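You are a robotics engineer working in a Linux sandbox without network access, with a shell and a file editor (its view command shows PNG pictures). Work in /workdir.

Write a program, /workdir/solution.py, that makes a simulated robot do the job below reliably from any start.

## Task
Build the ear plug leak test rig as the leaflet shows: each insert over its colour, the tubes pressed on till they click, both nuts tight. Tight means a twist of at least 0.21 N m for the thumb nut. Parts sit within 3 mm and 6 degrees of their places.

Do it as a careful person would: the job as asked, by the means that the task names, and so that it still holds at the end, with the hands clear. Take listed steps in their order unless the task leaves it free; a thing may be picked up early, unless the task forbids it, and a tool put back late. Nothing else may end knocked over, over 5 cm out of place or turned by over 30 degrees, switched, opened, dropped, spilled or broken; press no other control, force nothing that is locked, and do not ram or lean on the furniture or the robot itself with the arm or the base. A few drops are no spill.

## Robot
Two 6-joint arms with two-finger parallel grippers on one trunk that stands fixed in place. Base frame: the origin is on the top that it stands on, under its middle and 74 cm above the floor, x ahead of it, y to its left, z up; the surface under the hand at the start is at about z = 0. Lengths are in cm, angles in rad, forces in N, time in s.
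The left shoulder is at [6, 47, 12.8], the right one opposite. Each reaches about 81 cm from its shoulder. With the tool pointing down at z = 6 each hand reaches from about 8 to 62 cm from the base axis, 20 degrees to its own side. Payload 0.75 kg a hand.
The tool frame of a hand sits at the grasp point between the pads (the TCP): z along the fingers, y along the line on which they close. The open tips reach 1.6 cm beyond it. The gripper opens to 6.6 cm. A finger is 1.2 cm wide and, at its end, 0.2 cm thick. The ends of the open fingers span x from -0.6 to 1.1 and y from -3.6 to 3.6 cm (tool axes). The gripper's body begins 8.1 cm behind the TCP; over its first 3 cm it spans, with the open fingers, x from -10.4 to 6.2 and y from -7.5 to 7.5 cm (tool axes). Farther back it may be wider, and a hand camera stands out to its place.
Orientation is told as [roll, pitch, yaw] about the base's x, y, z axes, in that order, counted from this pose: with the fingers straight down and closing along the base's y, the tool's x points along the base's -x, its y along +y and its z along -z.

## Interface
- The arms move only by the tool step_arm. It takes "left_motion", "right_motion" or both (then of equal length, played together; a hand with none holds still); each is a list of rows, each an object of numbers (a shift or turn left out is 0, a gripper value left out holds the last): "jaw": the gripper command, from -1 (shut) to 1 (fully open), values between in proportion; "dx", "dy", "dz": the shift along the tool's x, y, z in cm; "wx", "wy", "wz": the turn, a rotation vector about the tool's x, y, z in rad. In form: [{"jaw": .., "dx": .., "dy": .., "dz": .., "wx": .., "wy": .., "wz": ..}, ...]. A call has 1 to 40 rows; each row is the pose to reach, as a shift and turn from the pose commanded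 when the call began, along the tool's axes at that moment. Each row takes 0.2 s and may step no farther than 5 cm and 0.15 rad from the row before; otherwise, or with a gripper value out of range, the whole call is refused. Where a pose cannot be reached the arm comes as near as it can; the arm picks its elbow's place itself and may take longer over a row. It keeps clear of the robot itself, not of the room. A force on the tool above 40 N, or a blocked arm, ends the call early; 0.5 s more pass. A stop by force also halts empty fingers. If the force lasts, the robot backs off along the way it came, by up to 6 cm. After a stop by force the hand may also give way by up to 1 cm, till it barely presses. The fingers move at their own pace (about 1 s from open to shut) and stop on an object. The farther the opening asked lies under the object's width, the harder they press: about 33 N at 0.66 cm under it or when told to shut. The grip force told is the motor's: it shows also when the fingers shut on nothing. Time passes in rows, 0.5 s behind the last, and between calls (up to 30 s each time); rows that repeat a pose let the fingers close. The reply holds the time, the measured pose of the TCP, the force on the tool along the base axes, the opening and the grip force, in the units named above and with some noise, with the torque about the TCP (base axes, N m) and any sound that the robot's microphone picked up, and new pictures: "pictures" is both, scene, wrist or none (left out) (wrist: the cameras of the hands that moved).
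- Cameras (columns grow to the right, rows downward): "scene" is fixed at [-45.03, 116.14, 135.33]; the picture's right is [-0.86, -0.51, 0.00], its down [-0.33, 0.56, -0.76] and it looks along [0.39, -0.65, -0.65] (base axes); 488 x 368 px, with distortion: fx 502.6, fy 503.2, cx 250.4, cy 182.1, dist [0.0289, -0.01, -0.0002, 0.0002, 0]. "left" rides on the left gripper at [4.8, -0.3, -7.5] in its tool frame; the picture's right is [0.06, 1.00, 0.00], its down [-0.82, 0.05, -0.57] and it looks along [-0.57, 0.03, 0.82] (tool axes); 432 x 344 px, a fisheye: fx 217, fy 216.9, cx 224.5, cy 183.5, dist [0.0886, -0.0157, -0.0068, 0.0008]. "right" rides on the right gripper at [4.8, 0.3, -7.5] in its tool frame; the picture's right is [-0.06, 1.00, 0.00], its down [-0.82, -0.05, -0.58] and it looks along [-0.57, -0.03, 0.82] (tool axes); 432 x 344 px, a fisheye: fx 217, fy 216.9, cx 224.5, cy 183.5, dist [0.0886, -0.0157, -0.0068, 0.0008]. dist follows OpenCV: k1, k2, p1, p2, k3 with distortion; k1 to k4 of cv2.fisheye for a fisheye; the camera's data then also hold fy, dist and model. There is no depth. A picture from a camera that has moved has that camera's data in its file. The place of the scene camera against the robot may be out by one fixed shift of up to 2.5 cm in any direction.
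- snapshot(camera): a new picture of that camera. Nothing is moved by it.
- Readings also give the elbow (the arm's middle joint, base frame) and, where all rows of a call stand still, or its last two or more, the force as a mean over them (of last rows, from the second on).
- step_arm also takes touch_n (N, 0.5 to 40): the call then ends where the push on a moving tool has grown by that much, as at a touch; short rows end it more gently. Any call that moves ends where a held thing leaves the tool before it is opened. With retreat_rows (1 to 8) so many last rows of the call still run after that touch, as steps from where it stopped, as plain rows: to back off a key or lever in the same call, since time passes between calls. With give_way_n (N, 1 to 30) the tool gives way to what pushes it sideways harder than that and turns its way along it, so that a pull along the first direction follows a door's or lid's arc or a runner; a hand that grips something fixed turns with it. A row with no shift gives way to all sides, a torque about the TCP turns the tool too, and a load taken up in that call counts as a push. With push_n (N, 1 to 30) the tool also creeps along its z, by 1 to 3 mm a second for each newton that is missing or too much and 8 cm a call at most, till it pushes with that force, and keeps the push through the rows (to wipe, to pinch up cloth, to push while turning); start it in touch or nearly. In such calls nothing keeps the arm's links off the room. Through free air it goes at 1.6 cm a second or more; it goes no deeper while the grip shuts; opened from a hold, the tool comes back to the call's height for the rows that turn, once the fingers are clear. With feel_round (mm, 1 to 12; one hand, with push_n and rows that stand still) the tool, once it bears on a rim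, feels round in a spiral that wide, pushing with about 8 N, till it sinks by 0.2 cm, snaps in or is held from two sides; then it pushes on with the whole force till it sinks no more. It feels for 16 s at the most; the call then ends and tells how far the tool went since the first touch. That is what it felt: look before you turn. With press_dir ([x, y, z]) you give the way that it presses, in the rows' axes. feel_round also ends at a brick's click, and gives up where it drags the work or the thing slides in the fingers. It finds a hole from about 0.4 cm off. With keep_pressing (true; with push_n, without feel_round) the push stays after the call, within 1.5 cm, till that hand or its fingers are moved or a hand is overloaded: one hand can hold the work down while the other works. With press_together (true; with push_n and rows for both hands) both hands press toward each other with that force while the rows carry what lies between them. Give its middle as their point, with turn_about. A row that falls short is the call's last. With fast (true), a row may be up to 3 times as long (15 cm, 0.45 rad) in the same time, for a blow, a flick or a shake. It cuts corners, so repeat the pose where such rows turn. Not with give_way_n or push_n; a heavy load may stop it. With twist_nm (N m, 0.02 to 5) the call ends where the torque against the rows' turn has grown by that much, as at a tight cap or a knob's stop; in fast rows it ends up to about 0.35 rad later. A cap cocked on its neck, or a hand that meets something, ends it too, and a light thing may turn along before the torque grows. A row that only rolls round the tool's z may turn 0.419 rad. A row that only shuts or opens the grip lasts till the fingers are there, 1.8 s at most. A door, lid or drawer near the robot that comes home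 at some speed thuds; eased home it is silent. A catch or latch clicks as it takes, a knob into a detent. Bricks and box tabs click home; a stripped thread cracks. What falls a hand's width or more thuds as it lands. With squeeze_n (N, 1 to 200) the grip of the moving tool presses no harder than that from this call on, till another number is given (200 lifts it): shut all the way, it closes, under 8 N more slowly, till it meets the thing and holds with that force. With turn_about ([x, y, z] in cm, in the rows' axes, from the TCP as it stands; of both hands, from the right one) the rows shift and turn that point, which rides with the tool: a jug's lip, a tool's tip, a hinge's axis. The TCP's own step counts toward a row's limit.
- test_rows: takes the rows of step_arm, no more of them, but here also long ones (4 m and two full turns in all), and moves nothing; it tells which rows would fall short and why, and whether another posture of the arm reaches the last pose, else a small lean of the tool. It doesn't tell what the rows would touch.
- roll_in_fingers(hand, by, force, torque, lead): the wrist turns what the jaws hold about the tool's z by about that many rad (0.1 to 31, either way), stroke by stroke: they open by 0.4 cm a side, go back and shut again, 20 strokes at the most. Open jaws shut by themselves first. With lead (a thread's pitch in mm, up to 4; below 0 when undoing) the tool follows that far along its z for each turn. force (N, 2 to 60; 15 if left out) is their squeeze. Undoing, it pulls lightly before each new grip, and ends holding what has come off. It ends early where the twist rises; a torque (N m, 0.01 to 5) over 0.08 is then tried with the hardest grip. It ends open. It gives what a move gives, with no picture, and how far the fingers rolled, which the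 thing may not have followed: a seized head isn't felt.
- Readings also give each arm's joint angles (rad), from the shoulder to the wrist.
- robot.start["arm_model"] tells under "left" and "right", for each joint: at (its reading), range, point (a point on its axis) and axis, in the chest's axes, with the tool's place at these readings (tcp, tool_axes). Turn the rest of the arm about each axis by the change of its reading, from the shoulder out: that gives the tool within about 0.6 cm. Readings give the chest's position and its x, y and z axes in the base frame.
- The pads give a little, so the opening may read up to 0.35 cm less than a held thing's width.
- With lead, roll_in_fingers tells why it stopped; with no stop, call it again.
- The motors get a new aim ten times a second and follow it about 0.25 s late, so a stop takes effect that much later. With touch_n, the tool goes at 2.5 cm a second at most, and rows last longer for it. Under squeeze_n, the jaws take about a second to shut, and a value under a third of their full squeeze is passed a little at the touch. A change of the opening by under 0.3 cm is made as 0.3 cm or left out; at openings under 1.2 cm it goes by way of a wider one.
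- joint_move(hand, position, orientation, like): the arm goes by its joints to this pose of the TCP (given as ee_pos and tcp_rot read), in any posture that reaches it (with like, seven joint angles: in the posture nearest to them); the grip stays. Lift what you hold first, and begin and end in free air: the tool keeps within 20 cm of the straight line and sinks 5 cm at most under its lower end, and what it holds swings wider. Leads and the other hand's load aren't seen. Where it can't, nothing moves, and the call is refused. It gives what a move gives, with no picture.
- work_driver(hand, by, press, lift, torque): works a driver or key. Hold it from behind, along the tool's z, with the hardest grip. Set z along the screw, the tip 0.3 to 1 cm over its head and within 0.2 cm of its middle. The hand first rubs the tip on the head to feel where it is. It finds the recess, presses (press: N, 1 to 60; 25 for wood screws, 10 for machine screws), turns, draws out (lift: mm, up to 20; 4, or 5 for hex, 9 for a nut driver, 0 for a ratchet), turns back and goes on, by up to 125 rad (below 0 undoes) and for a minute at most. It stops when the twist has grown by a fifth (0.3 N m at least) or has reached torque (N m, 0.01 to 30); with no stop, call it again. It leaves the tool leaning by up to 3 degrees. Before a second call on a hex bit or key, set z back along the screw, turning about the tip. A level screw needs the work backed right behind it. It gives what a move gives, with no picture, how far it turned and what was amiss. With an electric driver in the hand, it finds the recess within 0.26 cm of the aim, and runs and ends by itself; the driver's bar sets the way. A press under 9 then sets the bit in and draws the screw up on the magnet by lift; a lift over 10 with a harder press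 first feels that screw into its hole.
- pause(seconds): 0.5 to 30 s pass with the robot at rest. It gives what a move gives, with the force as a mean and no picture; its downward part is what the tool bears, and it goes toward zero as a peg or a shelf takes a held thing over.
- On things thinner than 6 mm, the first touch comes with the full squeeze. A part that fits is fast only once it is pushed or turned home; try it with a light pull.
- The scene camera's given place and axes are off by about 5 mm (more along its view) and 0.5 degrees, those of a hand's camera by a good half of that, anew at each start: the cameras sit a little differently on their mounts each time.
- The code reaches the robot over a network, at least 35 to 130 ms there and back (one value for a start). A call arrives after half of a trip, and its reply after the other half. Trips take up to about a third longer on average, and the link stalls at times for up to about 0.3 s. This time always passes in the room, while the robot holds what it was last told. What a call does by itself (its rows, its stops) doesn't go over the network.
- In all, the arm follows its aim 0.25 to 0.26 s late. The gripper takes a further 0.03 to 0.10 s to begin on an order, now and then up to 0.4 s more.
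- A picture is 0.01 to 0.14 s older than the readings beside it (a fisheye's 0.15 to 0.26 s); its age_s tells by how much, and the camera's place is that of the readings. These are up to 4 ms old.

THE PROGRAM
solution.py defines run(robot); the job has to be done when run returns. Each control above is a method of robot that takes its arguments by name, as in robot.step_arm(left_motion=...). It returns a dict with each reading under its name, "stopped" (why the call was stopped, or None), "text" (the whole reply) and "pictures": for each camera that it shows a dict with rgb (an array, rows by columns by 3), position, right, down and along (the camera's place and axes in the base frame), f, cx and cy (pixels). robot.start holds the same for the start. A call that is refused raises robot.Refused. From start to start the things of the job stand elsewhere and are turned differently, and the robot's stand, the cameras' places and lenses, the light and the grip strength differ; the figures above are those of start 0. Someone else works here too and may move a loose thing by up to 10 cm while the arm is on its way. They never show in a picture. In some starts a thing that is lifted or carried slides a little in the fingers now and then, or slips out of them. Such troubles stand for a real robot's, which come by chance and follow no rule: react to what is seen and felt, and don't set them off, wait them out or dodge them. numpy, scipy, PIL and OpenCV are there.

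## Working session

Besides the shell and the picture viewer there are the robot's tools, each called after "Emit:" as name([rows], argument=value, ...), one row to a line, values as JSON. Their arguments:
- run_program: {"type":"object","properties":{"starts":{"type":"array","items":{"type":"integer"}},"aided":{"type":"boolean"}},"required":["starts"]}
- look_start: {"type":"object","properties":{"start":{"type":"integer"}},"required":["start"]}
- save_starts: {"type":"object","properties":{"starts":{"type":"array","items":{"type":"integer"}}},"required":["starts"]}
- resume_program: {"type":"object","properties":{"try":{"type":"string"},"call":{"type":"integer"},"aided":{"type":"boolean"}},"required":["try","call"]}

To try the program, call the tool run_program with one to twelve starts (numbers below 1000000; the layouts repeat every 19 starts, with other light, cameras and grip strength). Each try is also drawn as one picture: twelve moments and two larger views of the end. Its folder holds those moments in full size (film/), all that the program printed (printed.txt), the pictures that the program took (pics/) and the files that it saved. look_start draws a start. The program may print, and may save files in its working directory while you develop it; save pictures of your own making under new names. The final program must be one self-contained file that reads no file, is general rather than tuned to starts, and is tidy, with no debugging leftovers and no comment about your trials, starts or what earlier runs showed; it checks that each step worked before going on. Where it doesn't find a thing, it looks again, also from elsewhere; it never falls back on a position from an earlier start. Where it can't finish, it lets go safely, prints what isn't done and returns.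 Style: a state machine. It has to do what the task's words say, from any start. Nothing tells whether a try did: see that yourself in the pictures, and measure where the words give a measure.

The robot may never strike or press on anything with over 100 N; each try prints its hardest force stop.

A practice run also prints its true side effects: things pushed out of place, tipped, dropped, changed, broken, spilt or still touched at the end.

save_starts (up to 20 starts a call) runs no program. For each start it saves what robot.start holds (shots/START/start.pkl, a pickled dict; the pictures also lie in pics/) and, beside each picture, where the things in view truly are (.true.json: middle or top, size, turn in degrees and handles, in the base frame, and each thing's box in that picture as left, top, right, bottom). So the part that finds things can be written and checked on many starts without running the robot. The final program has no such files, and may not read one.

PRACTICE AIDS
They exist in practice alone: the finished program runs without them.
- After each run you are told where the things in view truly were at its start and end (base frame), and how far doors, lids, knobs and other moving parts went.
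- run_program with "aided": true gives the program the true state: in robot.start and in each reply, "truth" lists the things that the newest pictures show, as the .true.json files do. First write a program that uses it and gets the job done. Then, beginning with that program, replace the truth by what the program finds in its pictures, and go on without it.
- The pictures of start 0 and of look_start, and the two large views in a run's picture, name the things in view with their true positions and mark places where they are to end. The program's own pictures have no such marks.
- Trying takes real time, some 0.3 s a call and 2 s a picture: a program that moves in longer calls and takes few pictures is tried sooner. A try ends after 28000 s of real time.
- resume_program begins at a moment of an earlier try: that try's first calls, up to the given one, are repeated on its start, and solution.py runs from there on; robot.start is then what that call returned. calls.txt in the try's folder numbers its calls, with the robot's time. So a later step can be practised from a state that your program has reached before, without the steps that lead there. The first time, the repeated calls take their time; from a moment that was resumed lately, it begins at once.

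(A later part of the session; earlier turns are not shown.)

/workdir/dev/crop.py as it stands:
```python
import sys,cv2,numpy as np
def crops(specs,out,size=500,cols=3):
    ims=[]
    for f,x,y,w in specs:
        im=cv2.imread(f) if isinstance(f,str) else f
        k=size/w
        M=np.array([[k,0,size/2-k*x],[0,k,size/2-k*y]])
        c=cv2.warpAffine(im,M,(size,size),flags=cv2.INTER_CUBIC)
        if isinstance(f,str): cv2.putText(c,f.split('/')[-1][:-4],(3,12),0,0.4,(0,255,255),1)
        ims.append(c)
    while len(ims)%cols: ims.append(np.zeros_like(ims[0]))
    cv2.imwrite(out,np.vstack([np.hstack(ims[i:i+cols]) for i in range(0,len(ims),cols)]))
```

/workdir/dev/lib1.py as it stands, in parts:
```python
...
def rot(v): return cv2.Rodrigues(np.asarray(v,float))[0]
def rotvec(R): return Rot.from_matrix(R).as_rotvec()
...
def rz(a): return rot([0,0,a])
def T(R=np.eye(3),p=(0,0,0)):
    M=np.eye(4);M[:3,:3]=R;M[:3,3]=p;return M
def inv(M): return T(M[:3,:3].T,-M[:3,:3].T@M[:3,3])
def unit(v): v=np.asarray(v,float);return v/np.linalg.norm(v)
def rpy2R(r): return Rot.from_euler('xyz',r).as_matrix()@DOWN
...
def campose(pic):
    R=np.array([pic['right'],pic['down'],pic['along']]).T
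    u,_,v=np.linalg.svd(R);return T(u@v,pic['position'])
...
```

View /workdir/dev/m.png

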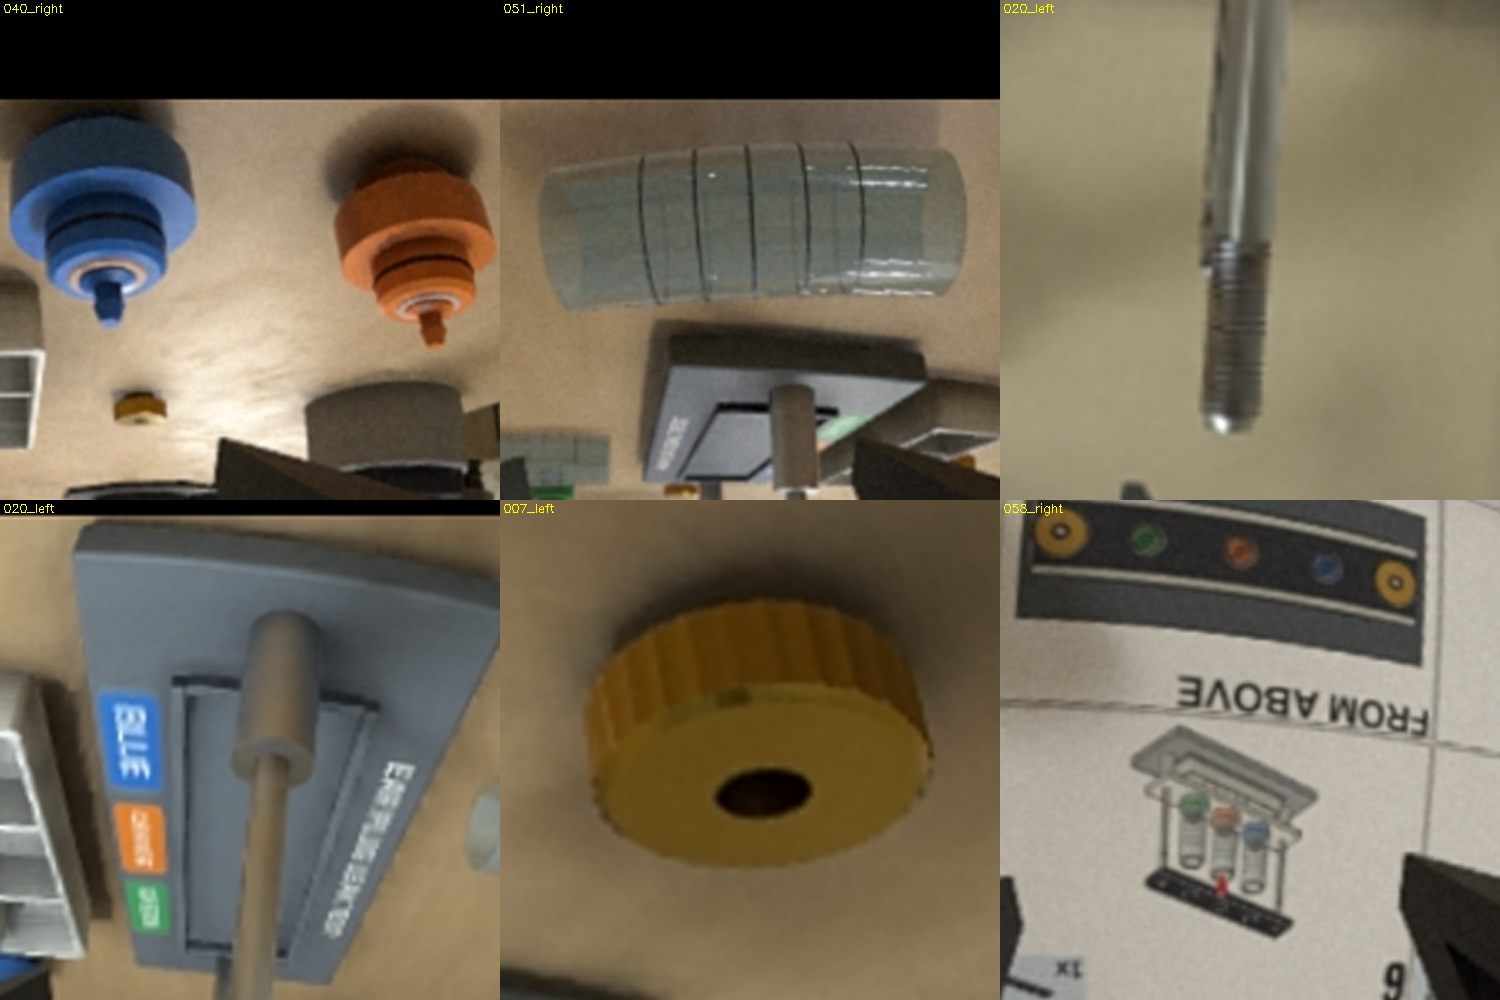

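```bash
cd /workdir; cat > dev/boxcam.py <<'EOF'
import sys;sys.path.insert(0,'dev')
from lib1 import *
from scipy.optimize import least_squares
def proj(pic,X):
    x,y,z=X[...,0],X[...,1],X[...,2];d=pic['dist']
    if pic['model']=='fisheye':
        r=np.hypot(x,y)+1e-12;t=np.arctan2(r,z);t2=t*t
        s=t*(1+t2*(d[0]+t2*(d[1]+t2*(d[2]+t2*d[3]))))/r
    else:
        r2=(x*x+y*y)/z**2;s=(1+r2*(d[0]+r2*d[1]))/z
    return np.stack([pic['cx']+pic['f']*s*x,pic['cy']+pic['fy']*s*y],-1)
def tf(M,P): return P@M[:3,:3].T+M[:3,3]
S=np.array([[a,b,c] for a in(-.5,.5) for b in(-.5,.5) for c in(-.5,.5)])
def boxfit(pic,truth,verbose=False):
    th=[t for t in truth if 'box' in t and t.get('tilt')==0 and 'leaflet' not in t['name']]
    C0=campose(pic)
    def res(x):
        C=C0@T(rot(x[:3]),x[3:]);o=[]
        for t in th:
            P=tf(T(rz(np.radians(t['yaw'])),t['centre']),S*t['size'])
            uv=proj(pic,tf(inv(C),P));o.append(np.r_[uv.min(0),uv.max(0)]-t['box'])
        return np.concatenate(o)
    if len(th)<3: return None
    s=least_squares(res,np.zeros(6),loss='soft_l1')
    if verbose:
        for t,r in zip(th,s.fun.reshape(-1,4)): print('   ',t['name'],t['box'],r.round(1))
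    return C0@T(rot(s.x[:3]),s.x[3:]),np.median(abs(s.fun)),len(th)
if __name__=='__main__':
    log=pickle.load(open(sys.argv[1]+'/log.pkl','rb'))
    for i,(n,k,r) in enumerate(log):
        for h,pic in r.get('pictures',{}).items():
            if h=='scene' or i==0: continue
            o=boxfit(pic,r['truth'],i in(1,17))
            if o:
                C,e,m=o;C0=campose(pic);M=T(rpy2R(r[h+'_tcp_rot']),r[h+'_ee_pos']);Mt=C@inv(C0)@M
                print(i,h,m,'%.2f'%e,'cam',(C-C0)[:3,3].round(2),'tcp',(Mt-M)[:3,3].round(2),'rot w',np.degrees(rotvec(C[:3,:3]@C0[:3,:3].T)).round(1),'tool',np.degrees(rotvec(M[:3,:3].T@Mt[:3,:3])).round(1))
EOF
python3 dev/boxcam.py runs/003_start15
```

```text
(no output)
```

```bash
cd /workdir; python3 -c "
import pickle
log=pickle.load(open('runs/003_start15/log.pkl','rb'))
print(log[1][2]['truth'][:3]); print(log[0][2]['truth'][:2])
"; ls runs/003_start15/pics | head
```

```text
[{'name': 'leak rig base', 'centre': [33.0, -4.0, 9.5], 'size': [23.6, 10.0, 19.0], 'yaw': -90.0, 'tilt': 0, 'foot_top_z': [0.0, 19.0]}, {'name': 'drip tray', 'centre': [23.9, -5.2, 1.3], 'size': [15.6, 4.4, 2.6], 'yaw': -91.0, 'tilt': 0, 'foot_top_z': [0.0, 2.6]}, {'name': 'deck plate', 'centre': [41.0, 32.5, 0.5], 'size': [22.4, 5.0, 1.0], 'yaw': -7.0, 'tilt': 0, 'foot_top_z': [0.0, 1.0]}]
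[{'name': 'leak rig base', 'centre': [33.0, -4.0, 9.5], 'size': [23.6, 10.0, 19.0], 'yaw': -90.0, 'tilt': 0, 'foot_top_z': [0.0, 19.0]}, {'name': 'drip tray', 'centre': [23.9, -5.2, 1.3], 'size': [15.6, 4.4, 2.6], 'yaw': -91.0, 'tilt': 0, 'foot_top_z': [0.0, 2.6]}]
000_left.json
000_left.png
000_right.json
000_right.png
000_scene.json
000_scene.png
001_left.json
001_left.png
002_left.json
002_left.png
```

```bash
cd /workdir; cat > dev/geo.py <<'EOF'
import sys;sys.path.insert(0,'dev')
from lib1 import *
from boxcam import proj,tf
from scipy.optimize import least_squares
from scipy import ndimage as ndi
class Shape:
    def __init__(s): s.boxes=[];s.cyls=[];s.lines=[];s.circles=[];s.sides=[]
    def rect(s,x0,x1,y0,y1,z,cut=0.3,n=None):
        nx,ny=n or (12,4)
        for y in(y0,y1): s.lines.append(([x0+cut,y,z],[x1-cut,y,z],nx))
        for x in(x0,x1): s.lines.append(([x,y0+cut,z],[x,y1-cut,z],ny))
    def box(s,a,b,z0,z1,n=None):
        s.boxes.append(([-a,-b,z0],[a,b,z1]));s.rect(-a,a,-b,b,z1,n=n);s.rect(-a,a,-b,b,z0,n=n)
    def cyl(s,x,r,z0,z1,n=4,top=True,bottom=True):
        s.cyls.append((x,r,z0,z1));s.sides.append((x,r,z0,z1,n))
        if top:s.circles.append((x,r,z1))
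        if bottom:s.circles.append((x,r,z0))
    def sample(s,eye):
        P=[];D=[]
        for p,q,n in s.lines:
            p,q=np.array(p,float),np.array(q,float);P.append(p+np.outer((np.arange(n)+.5)/n,q-p));D.append(np.tile(unit(q-p),(n,1)))
        a=np.arange(16)*np.pi/8
        for x,r,z in s.circles:
            P.append(np.c_[x+r*np.cos(a),r*np.sin(a),0*a+z]);D.append(np.c_[-np.sin(a),np.cos(a),0*a])
        for x,r,z0,z1,n in s.sides:
            d=np.hypot(eye[0]-x,eye[1]);b=np.arctan2(eye[1],eye[0]-x);w=np.arccos(min(r/d,1))
            for t in(b-w,b+w):
                z=z0+(z1-z0)*(np.arange(n)+.5)/n
                P.append(np.c_[0*z+x+r*np.cos(t),0*z+r*np.sin(t),z]);D.append(np.tile([0,0,1.],(n,1)))
        return np.vstack(P),np.vstack(D)
    def hides(s,eye,P,e=0.04):
        D=P-eye;D=np.where(abs(D)<1e-9,1e-9,D);out=np.zeros(len(P),bool)
        for lo,hi in s.boxes:
            a=(np.add(lo,e)-eye)/D;b=(np.subtract(hi,e)-eye)/D
            t0=np.minimum(a,b).max(1);t1=np.maximum(a,b).min(1);out|=(t0<t1)&(t0<1)&(t1>0)
        for x,r,z0,z1 in s.cyls:
            o=eye[:2]-[x,0];A=(D[:,:2]**2).sum(1);B=D[:,:2]@o;C=o@o-(r-e)**2;q=B*B-A*C;sq=np.sqrt(np.maximum(q,0))
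            a=(z0+e-eye[2])/D[:,2];b=(z1-e-eye[2])/D[:,2]
            t0=np.maximum((-B-sq)/A,np.minimum(a,b));t1=np.minimum((-B+sq)/A,np.maximum(a,b));out|=(q>0)&(t0<t1)&(t0<1)&(t1>0)
        return out
DIM=dict(bh=1.2,px=9.6,cr=0.8,cz=5.2,pr=0.4,pz=17.,tr=0.35,rx=8.2,ry=2.6,rh=0.3,rw=0.25,lx=5.0,lw=2.1,ly0=-4.7,ly1=-3.0,
  dx=5.0,dr=1.25,ds=0.5,dpx=9.6,kx=5.,kr=1.0,ks=0.5,kpx=9.6,tw=0.3,tdx=2.55,tdw=0.12,nr=1.5,nh=0.42,nz=1.45,
  i0r=1.15,i1=0.9,i2=2.1,i3r=1.15,i3=3.4,i4r=0.3,ifr=1.9,ur=1.5,ug=1.0)
def shapes(d):
    S={}
    s=S['base']=Shape();s.box(11.8,5,0,d['bh'],(20,8))
    s.rect(-d['rx'],d['rx'],-d['ry'],d['ry'],d['bh']+d['rh'])
    for k in(-1,0,1): s.rect(k*d['lx']-d['lw'],k*d['lx']+d['lw'],d['ly0'],d['ly1'],d['bh'],0.2,(5,2))
    for x in(-d['px'],d['px']):
        s.cyl(x,d['cr'],d['bh'],d['cz'],5);s.cyl(x,d['pr'],d['cz'],d['pz'],16,False,False);s.cyl(x,d['tr'],d['pz'],18.7,3,False,False)
    s=S['plate']=Shape();s.box(11.2,2.5,0,1,(20,5))
    for k in(-1,0,1): s.circles.append((k*d['dx'],d['dr'],1))
    for k in(-1,1): s.circles.append((k*d['dpx'],d['ds'],1))
    s=S['bar']=Shape();s.box(11.2,2,0,1.2,(20,4))
    for k in(-1,0,1): s.circles.append((k*d['kx'],d['kr'],1.2))
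    for k in(-1,1): s.circles.append((k*d['kpx'],d['ks'],1.2))
    s=S['tray']=Shape();s.box(7.8,2.2,0,2.6,(16,4));w=d['tw']
    for a,b in((-7.8+w,-d['tdx']-d['tdw']),(-d['tdx']+d['tdw'],d['tdx']-d['tdw']),(d['tdx']+d['tdw'],7.8-w)): s.rect(a,b,-2.2+w,2.2-w,2.6,0.2,(4,4))
    s=S['nut']=Shape();s.cyl(0,d['nr'],0,d['nz'],2);s.circles.append((0,d['nh'],d['nz']))
    s=S['insert']=Shape();s.cyl(0,d['i0r'],0,d['i1'],1,False);s.cyl(0,d['ifr'],d['i1'],d['i2'],3);s.cyl(0,d['i3r'],d['i2'],d['i3'],3);s.cyl(0,d['i4r'],d['i3'],4.4,2,False,False)
    return S
def fingers(rgb):
    g=cv2.GaussianBlur(rgb,(0,0),1).astype(float).max(2);m=(g<75).astype(np.uint8);m[:130]=0
    m=cv2.morphologyEx(m,cv2.MORPH_OPEN,np.ones((5,5)))
    n,l=cv2.connectedComponents(m);k=np.isin(l,[x for x in(l[200,15],l[200,420],l[320,50],l[320,390]) if x])
    y,x=np.mgrid[:344,:432];k|=np.hypot(x-224.5,y-183.5)>250
    return cv2.dilate(k.astype(np.uint8),np.ones((9,9)))>0
class Img:
    def __init__(s,pic):
        s.pic=pic;s.im=cv2.GaussianBlur(pic['rgb'].astype(np.float32),(0,0),0.7);s.bad=fingers(pic['rgb'])
        s.gx=cv2.Sobel(s.im,-1,1,0)/8;s.gy=cv2.Sobel(s.im,-1,0,1)/8
    def at(s,a,uv): 
        sh=uv.shape[:-1];uv=uv.reshape(sh[0],-1,2).astype(np.float32)
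        return cv2.remap(a,uv[...,0],uv[...,1],cv2.INTER_LINEAR).reshape(sh+a.shape[2:])
    def ok(s,uv):
        i=np.clip(uv.round().astype(int),0,[431,343]);return (uv>4).all(-1)&(uv<[427,339]).all(-1)&~s.bad[i[...,1],i[...,0]]
    def strength(s,uv,n): return np.linalg.norm(s.at(s.gx,uv)*n[...,:1]+s.at(s.gy,uv)*n[...,1:],axis=-1)
def points(S,objs,C):
    P=[];D=[];I=[]
    for i,(k,M) in enumerate(objs):
        p,d=S[k].sample(tf(inv(M),C[:3,3]));P.append(tf(M,p));D.append(d@M[:3,:3].T);I+=[i]*len(p)
    return np.vstack(P),np.vstack(D),np.array(I)
def visible(S,objs,C,P):
    v=np.ones(len(P),bool)
    for k,M in objs: v&=~S[k].hides(tf(inv(M),C[:3,3]),tf(inv(M),P))
    return v&(tf(inv(C),P)[:,2]>1)&(np.linalg.norm(P-C[:3,3],axis=1)<45)
def uvn(pic,C,P,D):
    uv=proj(pic,tf(inv(C),P));t=proj(pic,tf(inv(C),P+0.01*D))-uv;t/=np.linalg.norm(t,axis=1,keepdims=True)+1e-12
    return uv,np.c_[-t[:,1],t[:,0]]
def measure(im,uv,n,R):
    s=np.arange(-R-1,R+1.01,0.5);t=np.c_[n[:,1],-n[:,0]]
    g=0
    for k in(-1.2,0,1.2):
        U=uv[:,None]+s[None,:,None]*n[:,None]+k*t[:,None]
        g=g+(im.at(im.gx,U)*n[:,None,:1]+im.at(im.gy,U)*n[:,None,1:])/3
    g=np.linalg.norm(g,axis=-1)
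    pk=(g[:,1:-1]>g[:,:-2])&(g[:,1:-1]>=g[:,2:])
    sc=np.where(pk,np.minimum(g[:,1:-1],14)*np.exp(-0.5*(s[1:-1]/(R*0.6))**2),0);j=sc.argmax(1)+1;i=np.arange(len(uv))
    a,b,c=g[i,j-1],g[i,j],g[i,j+1];off=s[j]+0.25*(a-c)/np.minimum(a-2*b+c,-1e-6)
    good=(sc.max(1)>0)&(b>3.5)
    return uv+np.clip(off,-R-1,R+1)[:,None]*n,good
def coarse(im,S,objs,C0,tcp):
    P,D,I=points(S,objs,C0);v=visible(S,objs,C0,P);P,D=P[v],D[v];uv,n=uvn(im.pic,C0,P,D)
    v=im.ok(uv);P,D,n=P[v],D[v],n[v]
    if len(P)<30: return None
    gx,gy=im.gx,im.gy;maps=[]
    for a in np.arange(8)*np.pi/8:
        g=np.minimum(np.linalg.norm(gx*np.cos(a)+gy*np.sin(a),axis=-1),12)-0.7*np.minimum(np.linalg.norm(-gx*np.sin(a)+gy*np.cos(a),axis=-1),12);g[im.bad]=1
        maps.append(cv2.GaussianBlur(np.maximum(g,0).astype(np.float32),(0,0),1.5))
    maps=np.array(maps);b=(np.arctan2(n[:,1],n[:,0])/(np.pi/8)).round().astype(int)%8
    rng=np.random.default_rng(0);mu=np.zeros(6);sd=np.r_[[.05]*3,[.5]*3];cov=np.diag(sd**2)
    for it in range(9):
        X=rng.multivariate_normal(mu,cov,2500 if it<2 else 700);Rm=Rot.from_rotvec(X[:,:3]).as_matrix()
        Q=np.einsum('npj,njk->npk',P[None]-tcp-X[:,None,3:],Rm)+tcp
        u=np.clip(proj(im.pic,tf(inv(C0),Q)).round().astype(int),0,[431,343]);sc=maps[b[None],u[...,1],u[...,0]].mean(1)
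        top=X[np.argsort(-sc)[:40]];mu=top.mean(0);cov=np.cov(top.T)*1.5+np.diag((sd*0.03)**2)
    return T(p=tcp+mu[3:])@T(rot(mu[:3]))@T(p=-tcp)@C0
def refine(im,S,objs,C,Rs=(5,4,3,2,2)):
    for R in Rs:
        P,D,I=points(S,objs,C);uv,n=uvn(im.pic,C,P,D);v=visible(S,objs,C,P)&im.ok(uv);P,uv,n=P[v],uv[v],n[v]
        m,g=measure(im,uv,n,R)
        f=lambda x:((proj(im.pic,tf(inv(C@T(rot(x[:3]),x[3:])),P[g]))-m[g])*n[g]).sum(1)
        s=least_squares(f,np.zeros(6),loss='cauchy',f_scale=R/4);C=C@T(rot(s.x[:3]),s.x[3:])
    return C,np.median(abs(s.fun)),g.sum()
def draw(im,S,objs,C,k=3):
    o=cv2.resize(im.pic['rgb'][...,::-1],None,fx=k,fy=k,interpolation=cv2.INTER_CUBIC)
    P,D,I=points(S,objs,C);uv,n=uvn(im.pic,C,P,D);v=visible(S,objs,C,P)&im.ok(uv)
    for u in uv[v]: cv2.circle(o,tuple((((u+.5)*k-.5)*16).astype(int)),16,(0,0,255),-1,cv2.LINE_AA,4)
    return o
def objects(truth):
    return [(t['name'].split()[-1],T(rz(np.radians(t['yaw'])),t['centre'][:2]+[0])) for t in truth if t['name'].split()[-1] in('base','plate','bar','tray','nut','insert')]
if __name__=='__main__':
    log=pickle.load(open('runs/003_start15/log.pkl','rb'));S=shapes(DIM);out=[]
    objs=objects(log[0][2]['truth']);objs=[(k,T(p=[34.2,15.4,0]) if k=='nut' and M[1,3]>10 else M) for k,M in objs]
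    for i,(n,k,r) in enumerate(log):
        for h,pic in r.get('pictures',{}).items():
            if h=='scene' or i<2: continue
            im=Img(pic);C0=campose(pic);M=T(rpy2R(r[h+'_tcp_rot']),r[h+'_ee_pos'])
            C=coarse(im,S,objs,C0,M[:3,3])
            if C is None: continue
            C,e,m=refine(im,S,objs,C);Mt=C@inv(C0)@M
            print(i,h,m,'%.2f'%e,'tcp',(Mt-M)[:3,3].round(2),'rot w',np.degrees(rotvec(C[:3,:3]@C0[:3,:3].T)).round(1),'tool',np.degrees(rotvec(M[:3,:3].T@Mt[:3,:3])).round(1))
            cv2.imwrite(f'dev/o_{i}.png',draw(im,S,objs,C));out.append((i,h,C))
    pickle.dump((objs,out),open('dev/cams.pkl','wb'))
EOF
time python3 dev/geo.py
```

```text
2 left 85 0.37 tcp [-0.38 -0.59 -0.05] rot w [-2.8 -0.3  5.1] tool [ 2.2 -2.2 -4.9]
3 left 98 0.76 tcp [ 0.52 -0.75 -0.15] rot w [-5.9  3.2  1.6] tool [ 4.9 -2.  -4.5]
4 left 447 0.50 tcp [ 0.38 -0.43  0.52] rot w [-2.   1.   6.6] tool [-2.5 -2.1 -6.1]
5 left 485 0.59 tcp [0.8  0.09 0.19] rot w [0.1 2.  6.3] tool [-3.7 -0.1 -5.5]
6 left 482 0.51 tcp [ 0.1  -0.75  0.51] rot w [-2.6  1.3  5.8] tool [-0.7 -2.8 -5.8]
7 left 388 0.52 tcp [-0.25 -0.72  0.01] rot w [-2.4 -0.2  4.4] tool [ 2.5 -0.3 -4.3]
8 left 150 0.27 tcp [ 0.04  1.16 -0.67] rot w [-8.5  0.1  4.9] tool [ 1.3  8.4 -4.9]
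10 left 367 0.51 tcp [ 0.48 -0.19  0.29] rot w [-1.8 -0.5  5.9] tool [-3.6 -1.6 -4.8]
11 left 147 0.50 tcp [-0.05 -0.21  0.12] rot w [-3.1 -1.2  5.3] tool [ 1.9 -1.6 -5.7]
12 left 427 0.39 tcp [-0.28 -0.79 -0.12] rot w [-3.2 -0.5  4. ] tool [ 0.7 -3.1 -4. ]
13 left 361 0.43 tcp [ 0.27 -0.2   0.95] rot w [-3.1  1.9  5.3] tool [-1.9 -3.1 -5.2]
14 left 474 0.57 tcp [ 0.63 -0.16  0.62] rot w [-2.4  1.9  5.9] tool [-2.5 -2.4 -5.7]
15 left 459 0.53 tcp [ 0.   -0.66  0.6 ] rot w [-3.1  1.2  4.7] tool [-0.6 -3.1 -4.8]
16 left 546 0.53 tcp [-0.32 -0.73  0.26] rot w [-3.3  0.9  3.8] tool [ 0.5 -3.2 -3.9]
17 left 366 0.36 tcp [-0.16 -0.88 -0.11] rot w [-3.1 -0.9  4. ] tool [ 0.2 -3.2 -4. ]
18 right 531 0.47 tcp [-0.21  0.66  0.88] rot w [1.9 2.7 0.2] tool [-1.9  2.7 -0.2]
19 right 498 0.60 tcp [-0.37 -0.02  0.8 ] rot w [2.5 2.6 0.6] tool [-2.5  2.6 -0.6]
20 right 452 0.60 tcp [-1.06 -0.29  0.03] rot w [1.1 3.  0.1] tool [-1.   3.   0.4]
21 right 351 0.51 tcp [-1.06 -0.03 -0.7 ] rot w [-0.3  2.6 -1. ] tool [1.  2.7 0.3]
22 right 243 0.46 tcp [-0.38  0.01  0.75] rot w [ 2.8  3.  -0.9] tool [-2.9  3.   0.6]
23 right 248 0.65 tcp [-0.77 -0.34  0.12] rot w [ 1.7  3.5 -0.8] tool [-1.1  3.5  1.5]
24 right 468 0.46 tcp [-0.6   0.46  0.61] rot w [ 1.6  2.1 -0.4] tool [-2.6  0.3  0.4]
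25 right 444 0.65 tcp [-0.56  0.19  0.57] rot w [ 1.2  1.7 -1.3] tool [-2.1  0.3  1.2]
26 right 381 0.76 tcp [-0.48 -0.41  0.54] rot w [ 1.   1.9 -1.7] tool [-1.1  0.6  2.5]
27 right 357 0.72 tcp [ 0.38 -0.39  0.67] rot w [ 1.9  1.5 -1.6] tool [-0.3 -2.1  2. ]
28 right 474 0.83 tcp [ 1.07 -0.84  0.31] rot w [ 1.8  1.2 -2.2] tool [ 1.2 -2.   2.1]
29 right 384 0.48 tcp [ 0.29 -0.27  0.72] rot w [ 2.2  1.5 -1.4] tool [-0.4 -2.4  1.7]
30 right 389 0.56 tcp [0.06 0.48 0.94] rot w [ 2.   2.6 -0.2] tool [-2.5  2.2  0.2]
31 right 83 0.31 tcp [-0.37 -0.04  0.95] rot w [ 3.5  0.1 -0.9] tool [-3.5 -0.6  0.8]
32 right 46 0.43 tcp [-0.68 -0.35  0.29] rot w [ 1.   0.5 -1.8] tool [-0.1  0.3  2.1]
34 right 406 0.55 tcp [ 0.54 -0.3   1.05] rot w [ 1.8 -0.6 -1.6] tool [ 1.6 -1.6  1. ]
35 right 352 0.60 tcp [ 0.81 -0.67  0.19] rot w [ 2.3  0.4 -2.4] tool [ 1.9 -2.3  1.4]
36 right 268 0.47 tcp [-0.02  0.04  0.57] rot w [ 2.2  1.3 -1. ] tool [-1.8 -1.9  0.8]
37 right 242 0.24 tcp [ 0.13 -0.67  0.88] rot w [ 2.6 -1.1 -2.1] tool [ 1.4 -2.9  1.6]
38 right 178 0.27 tcp [-0.68 -1.13  0.36] rot w [4.8 1.  1. ] tool [-4.9 -0.   0.4]
real	0m37.127s
user	0m34.277s
sys	0m2.843s
```

```bash
cd /workdir; cat > dev/ba.py <<'EOF'
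import sys;sys.path.insert(0,'dev')
from geo import *
log=pickle.load(open('runs/003_start15/log.pkl','rb'))
objs,cams=pickle.load(open('dev/cams.pkl','rb'))
cams=[c for c in cams if c[0] not in(31,32,38,2,3)]
ims=[Img(log[i][2]['pictures'][h]) for i,h,C in cams];Cs=[c[2] for c in cams]
import json,os
if os.path.exists('dev/dim.json'): DIM.update(json.load(open('dev/dim.json')))
for a in sys.argv[1:]: DIM[a.split('=')[0]]=float(a.split('=')[1])
keys=[k for k in DIM if k not in('pz','ur','ug','rw')];objs0=list(objs)
for R in (5,4,4,3,3,2,2,2,1.5,1.5,1.5):
    S=shapes(DIM);Sd=[shapes({**DIM,k:DIM[k]+1e-3}) for k in keys]
    nc=len(Cs)*6;no=len(objs)*3;N=nc+no+len(keys);H=np.zeros((N,N));g=np.zeros(N);allr=[]
    for c,(im,C) in enumerate(zip(ims,Cs)):
        P,D,I=points(S,objs,C);uv,n=uvn(im.pic,C,P,D);v=visible(S,objs,C,P)&im.ok(uv)
        m,good=measure(im,uv[v],n[v],R);v[v]=good;m=m[good];n=n[v];r=((uv[v]-m)*n).sum(1);Pv=P[v]
        G=np.stack([((proj(im.pic,tf(inv(C),Pv+e*1e-3))-uv[v])*n).sum(1)*1e3 for e in np.eye(3)],1)
        J=np.zeros((len(r),N));J[:,c*6:c*6+3]=-np.cross(Pv-C[:3,3],G);J[:,c*6+3:c*6+6]=-G
        for o,(k,M) in enumerate(objs):
            s=I[v]==o;J[s,nc+o*3:nc+o*3+2]=G[s,:2]
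            if k not in('nut','insert'): J[s,nc+o*3+2]=np.cross(Pv[s]-M[:3,3],G[s])[:,2]
        for j,s in enumerate(Sd): J[:,nc+no+j]=((points(s,objs,C)[0][v]-Pv)*G).sum(1)*1e3
        w=1/(1+(r/(R/3.5))**2);H+=J.T@(J*w[:,None]);g+=J.T@(w*r);allr.append(r)
    for o in range(len(objs)):
        i=nc+o*3;d=np.r_[(objs[o][1]-objs0[o][1])[:2,3],rotvec(objs[o][1][:3,:3]@objs0[o][1][:3,:3].T)[2]];w=np.array([300,300,1e4]);H[i:i+3,i:i+3]+=np.diag(w);g[i:i+3]+=w*d
    x=-np.linalg.solve(H+np.eye(N)*1,g)
    Cs=[T(rot(x[c*6:c*6+3])@C[:3,:3],C[:3,3]+x[c*6+3:c*6+6]) for c,C in enumerate(Cs)]
    objs=[(k,T(rz(x[nc+o*3+2])@M[:3,:3],M[:3,3]+[x[nc+o*3],x[nc+o*3+1],0])) for o,(k,M) in enumerate(objs)]
    for j,k in enumerate(keys): DIM[k]+=x[nc+no+j]
    allr=np.concatenate(allr);print(R,len(allr),np.median(abs(allr)).round(3),end='; ')
print({k:round(float(v),2) for k,v in DIM.items()});json.dump(DIM,open('dev/dim.json','w'))
for (k,M),(_,M0) in zip(objs,objs0): print(k,(M-M0)[:2,3].round(2),end=' ')
S=shapes(DIM)
for (i,h,_),im,C in zip(cams,ims,Cs): cv2.imwrite(f'dev/o_{i}.png',draw(im,S,objs,C))
pickle.dump((objs,[(i,h,C) for (i,h,_),C in zip(cams,Cs)]),open('dev/cams2.pkl','wb'))
EOF
time python3 dev/ba.py; python3 -c "
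import sys;sys.path.insert(0,'dev')
from crop import *
crops([('dev/o_14.png',600,300,600),('dev/o_18.png',660,300,600),('dev/o_22.png',660,330,800),('dev/o_28.png',900,220,600),('dev/o_10.png',640,250,900),('dev/o_37.png',660,250,950)],'dev/m.png',600)
"
```

```text
5 11977 0.572; 4 11942 0.444; 4 11951 0.411; 3 11923 0.394; 3 11923 0.381; 2 11764 0.362; 2 11760 0.351; 2 11763 0.342; 1.5 11546 0.329; 1.5 11542 0.322; 1.5 11550 0.318; {'bh': 1.52, 'px': 9.82, 'cr': 0.87, 'cz': 5.59, 'pr': 0.39, 'pz': 17.0, 'tr': 0.36, 'rx': 8.16, 'ry': 2.47, 'rh': 0.13, 'rw': 0.25, 'lx': 5.22, 'lw': 2.16, 'ly0': -4.91, 'ly1': -3.06, 'dx': 5.2, 'dr': 1.26, 'ds': 0.41, 'dpx': 9.81, 'kx': 5.2, 'kr': 0.92, 'ks': 0.41, 'kpx': 9.81, 'tw': 0.32, 'tdx': 2.58, 'tdw': 0.12, 'nr': 1.43, 'nh': 0.39, 'nz': 1.48, 'i0r': 1.16, 'i1': 0.98, 'i2': 2.17, 'i3r': 1.19, 'i3': 3.26, 'i4r': 0.28, 'ifr': 1.89, 'ur': 1.5, 'ug': 1.0}
base [ 0.02 -0.  ] tray [0.   0.03] plate [0.   0.07] insert [-0.05 -0.09] insert [-0.05 -0.04] insert [ 0.05 -0.  ] bar [ 0.02 -0.04] nut [-0.01  0.05] nut [0.01 0.02] 
real	1m1.241s
user	1m31.828s
sys	0m0.475s
```

View /workdir/dev/m.png

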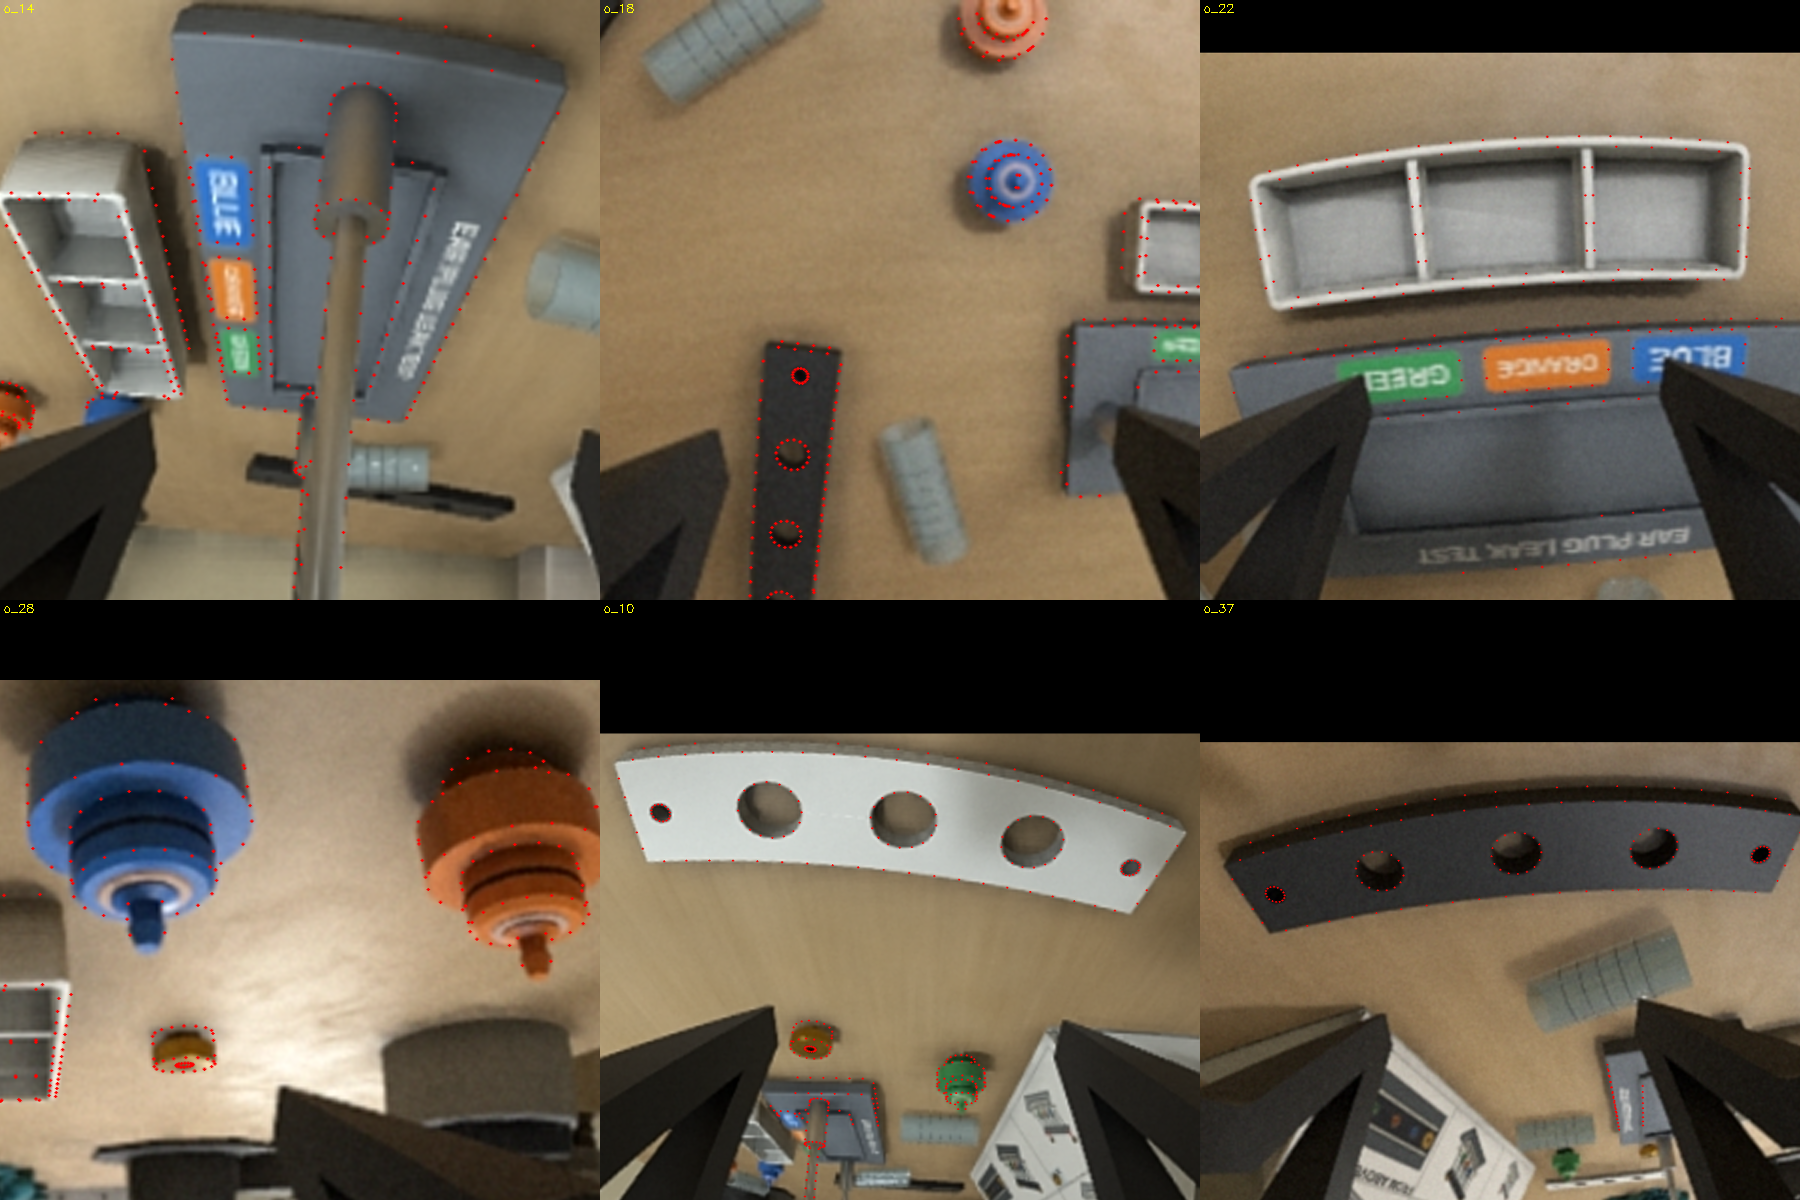

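```bash
cd /workdir; python3 - <<'EOF'
s=open('dev/geo.py').read()
s=s.replace("""s=S['base']=Shape();s.box(11.8,5,0,d['bh'],(20,8))
    s.rect(-d['rx'],d['rx'],-d['ry'],d['ry'],d['bh']+d['rh'])""","""s=S['base']=Shape();s.box(d['ba'],d['bb'],0,d['bs'],(20,8))""")
s=s.replace("DIM=dict(bh=1.2,","DIM=dict(ba=11.8,bb=5.,bs=1.2,bh=1.2,")
open('dev/geo.py','w').write(s)
EOF
python3 dev/ba.py bh=1.4 bs=1.3 ly0=-4.7 | head -3; cat > dev/ortho.py <<'EOF'
import sys;sys.path.insert(0,'dev')
from geo import *
import json
log=pickle.load(open('runs/003_start15/log.pkl','rb'));objs,cams=pickle.load(open('dev/cams2.pkl','rb'));cams={i:(h,C) for i,h,C in cams}
B=objs[0][1]
def rect(i,o,u,v,w,hh,k):
    h,C=cams[i];pic=log[i][2]['pictures'][h]
    a,b=np.meshgrid((np.arange(int(w*k))+.5)/k-w/2,(np.arange(int(hh*k))+.5)/k-hh/2)
    P=np.array(o)+a[...,None]*u+b[...,None]*v;uv=proj(pic,tf(inv(C)@B,P)).astype(np.float32)
    im=cv2.remap(pic['rgb'][...,::-1],uv[...,0],uv[...,1],cv2.INTER_CUBIC);im=np.clip(im*1.4,0,255).astype(np.uint8)
    for x in range(int(w)+1):
        for y in range(int(hh)+1): cv2.circle(im,(int(x*k),int(y*k)),1,(0,0,255),-1)
    return im
z=json.load(open('dev/dim.json'))['bh']
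ims=[rect(i,[0,0,z],np.array([1,0,0]),np.array([0,-1,0]),26,12,32) for i in(19,20,14,16,22,25)]
cv2.imwrite('dev/m.png',np.vstack([np.hstack(ims[i:i+2]) for i in(0,2,4)]))
ims=[]
for i,x in((14,-9.8),(13,-9.8),(5,-9.8),(26,9.8),(34,9.8),(35,9.8),(25,9.8),(21,9.8)):
    e=tf(inv(B),cams[i][1][:3,3])-[x,0,0];ims.append(rect(i,[x,0,10],unit([-e[1],e[0],0]),np.array([0,0,-1]),4,20,48))
cv2.imwrite('dev/m2.png',np.hstack(ims))
EOF
python3 dev/ortho.py
```

```text
5 11421 0.528; 4 11394 0.394; 4 11406 0.358; 3 11357 0.339; 3 11353 0.33; 2 11210 0.317; 2 11202 0.307; 2 11208 0.302; 1.5 11012 0.294; 1.5 10995 0.29; 1.5 10997 0.288; {'ba': 11.75, 'bb': 4.92, 'bs': 1.52, 'bh': 1.62, 'px': 9.8, 'cr': 0.88, 'cz': 5.6, 'pr': 0.39, 'pz': 17.0, 'tr': 0.36, 'rx': 8.16, 'ry': 2.47, 'rh': 0.13, 'rw': 0.25, 'lx': 5.2, 'lw': 2.17, 'ly0': -4.82, 'ly1': -3.06, 'dx': 5.2, 'dr': 1.26, 'ds': 0.42, 'dpx': 9.81, 'kx': 5.2, 'kr': 0.92, 'ks': 0.41, 'kpx': 9.81, 'tw': 0.33, 'tdx': 2.57, 'tdw': 0.13, 'nr': 1.41, 'nh': 0.4, 'nz': 1.5, 'i0r': 1.14, 'i1': 1.0, 'i2': 2.19, 'i3r': 1.2, 'i3': 3.26, 'i4r': 0.29, 'ifr': 1.88, 'ur': 1.5, 'ug': 1.0}
base [-0. -0.] tray [0.01 0.03] plate [-0.01  0.03] insert [-0.03 -0.05] insert [-0.02  0.  ] insert [ 0.02 -0.04] bar [0.   0.03] nut [-0.02  0.  ] nut [0.04 0.  ] 
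```

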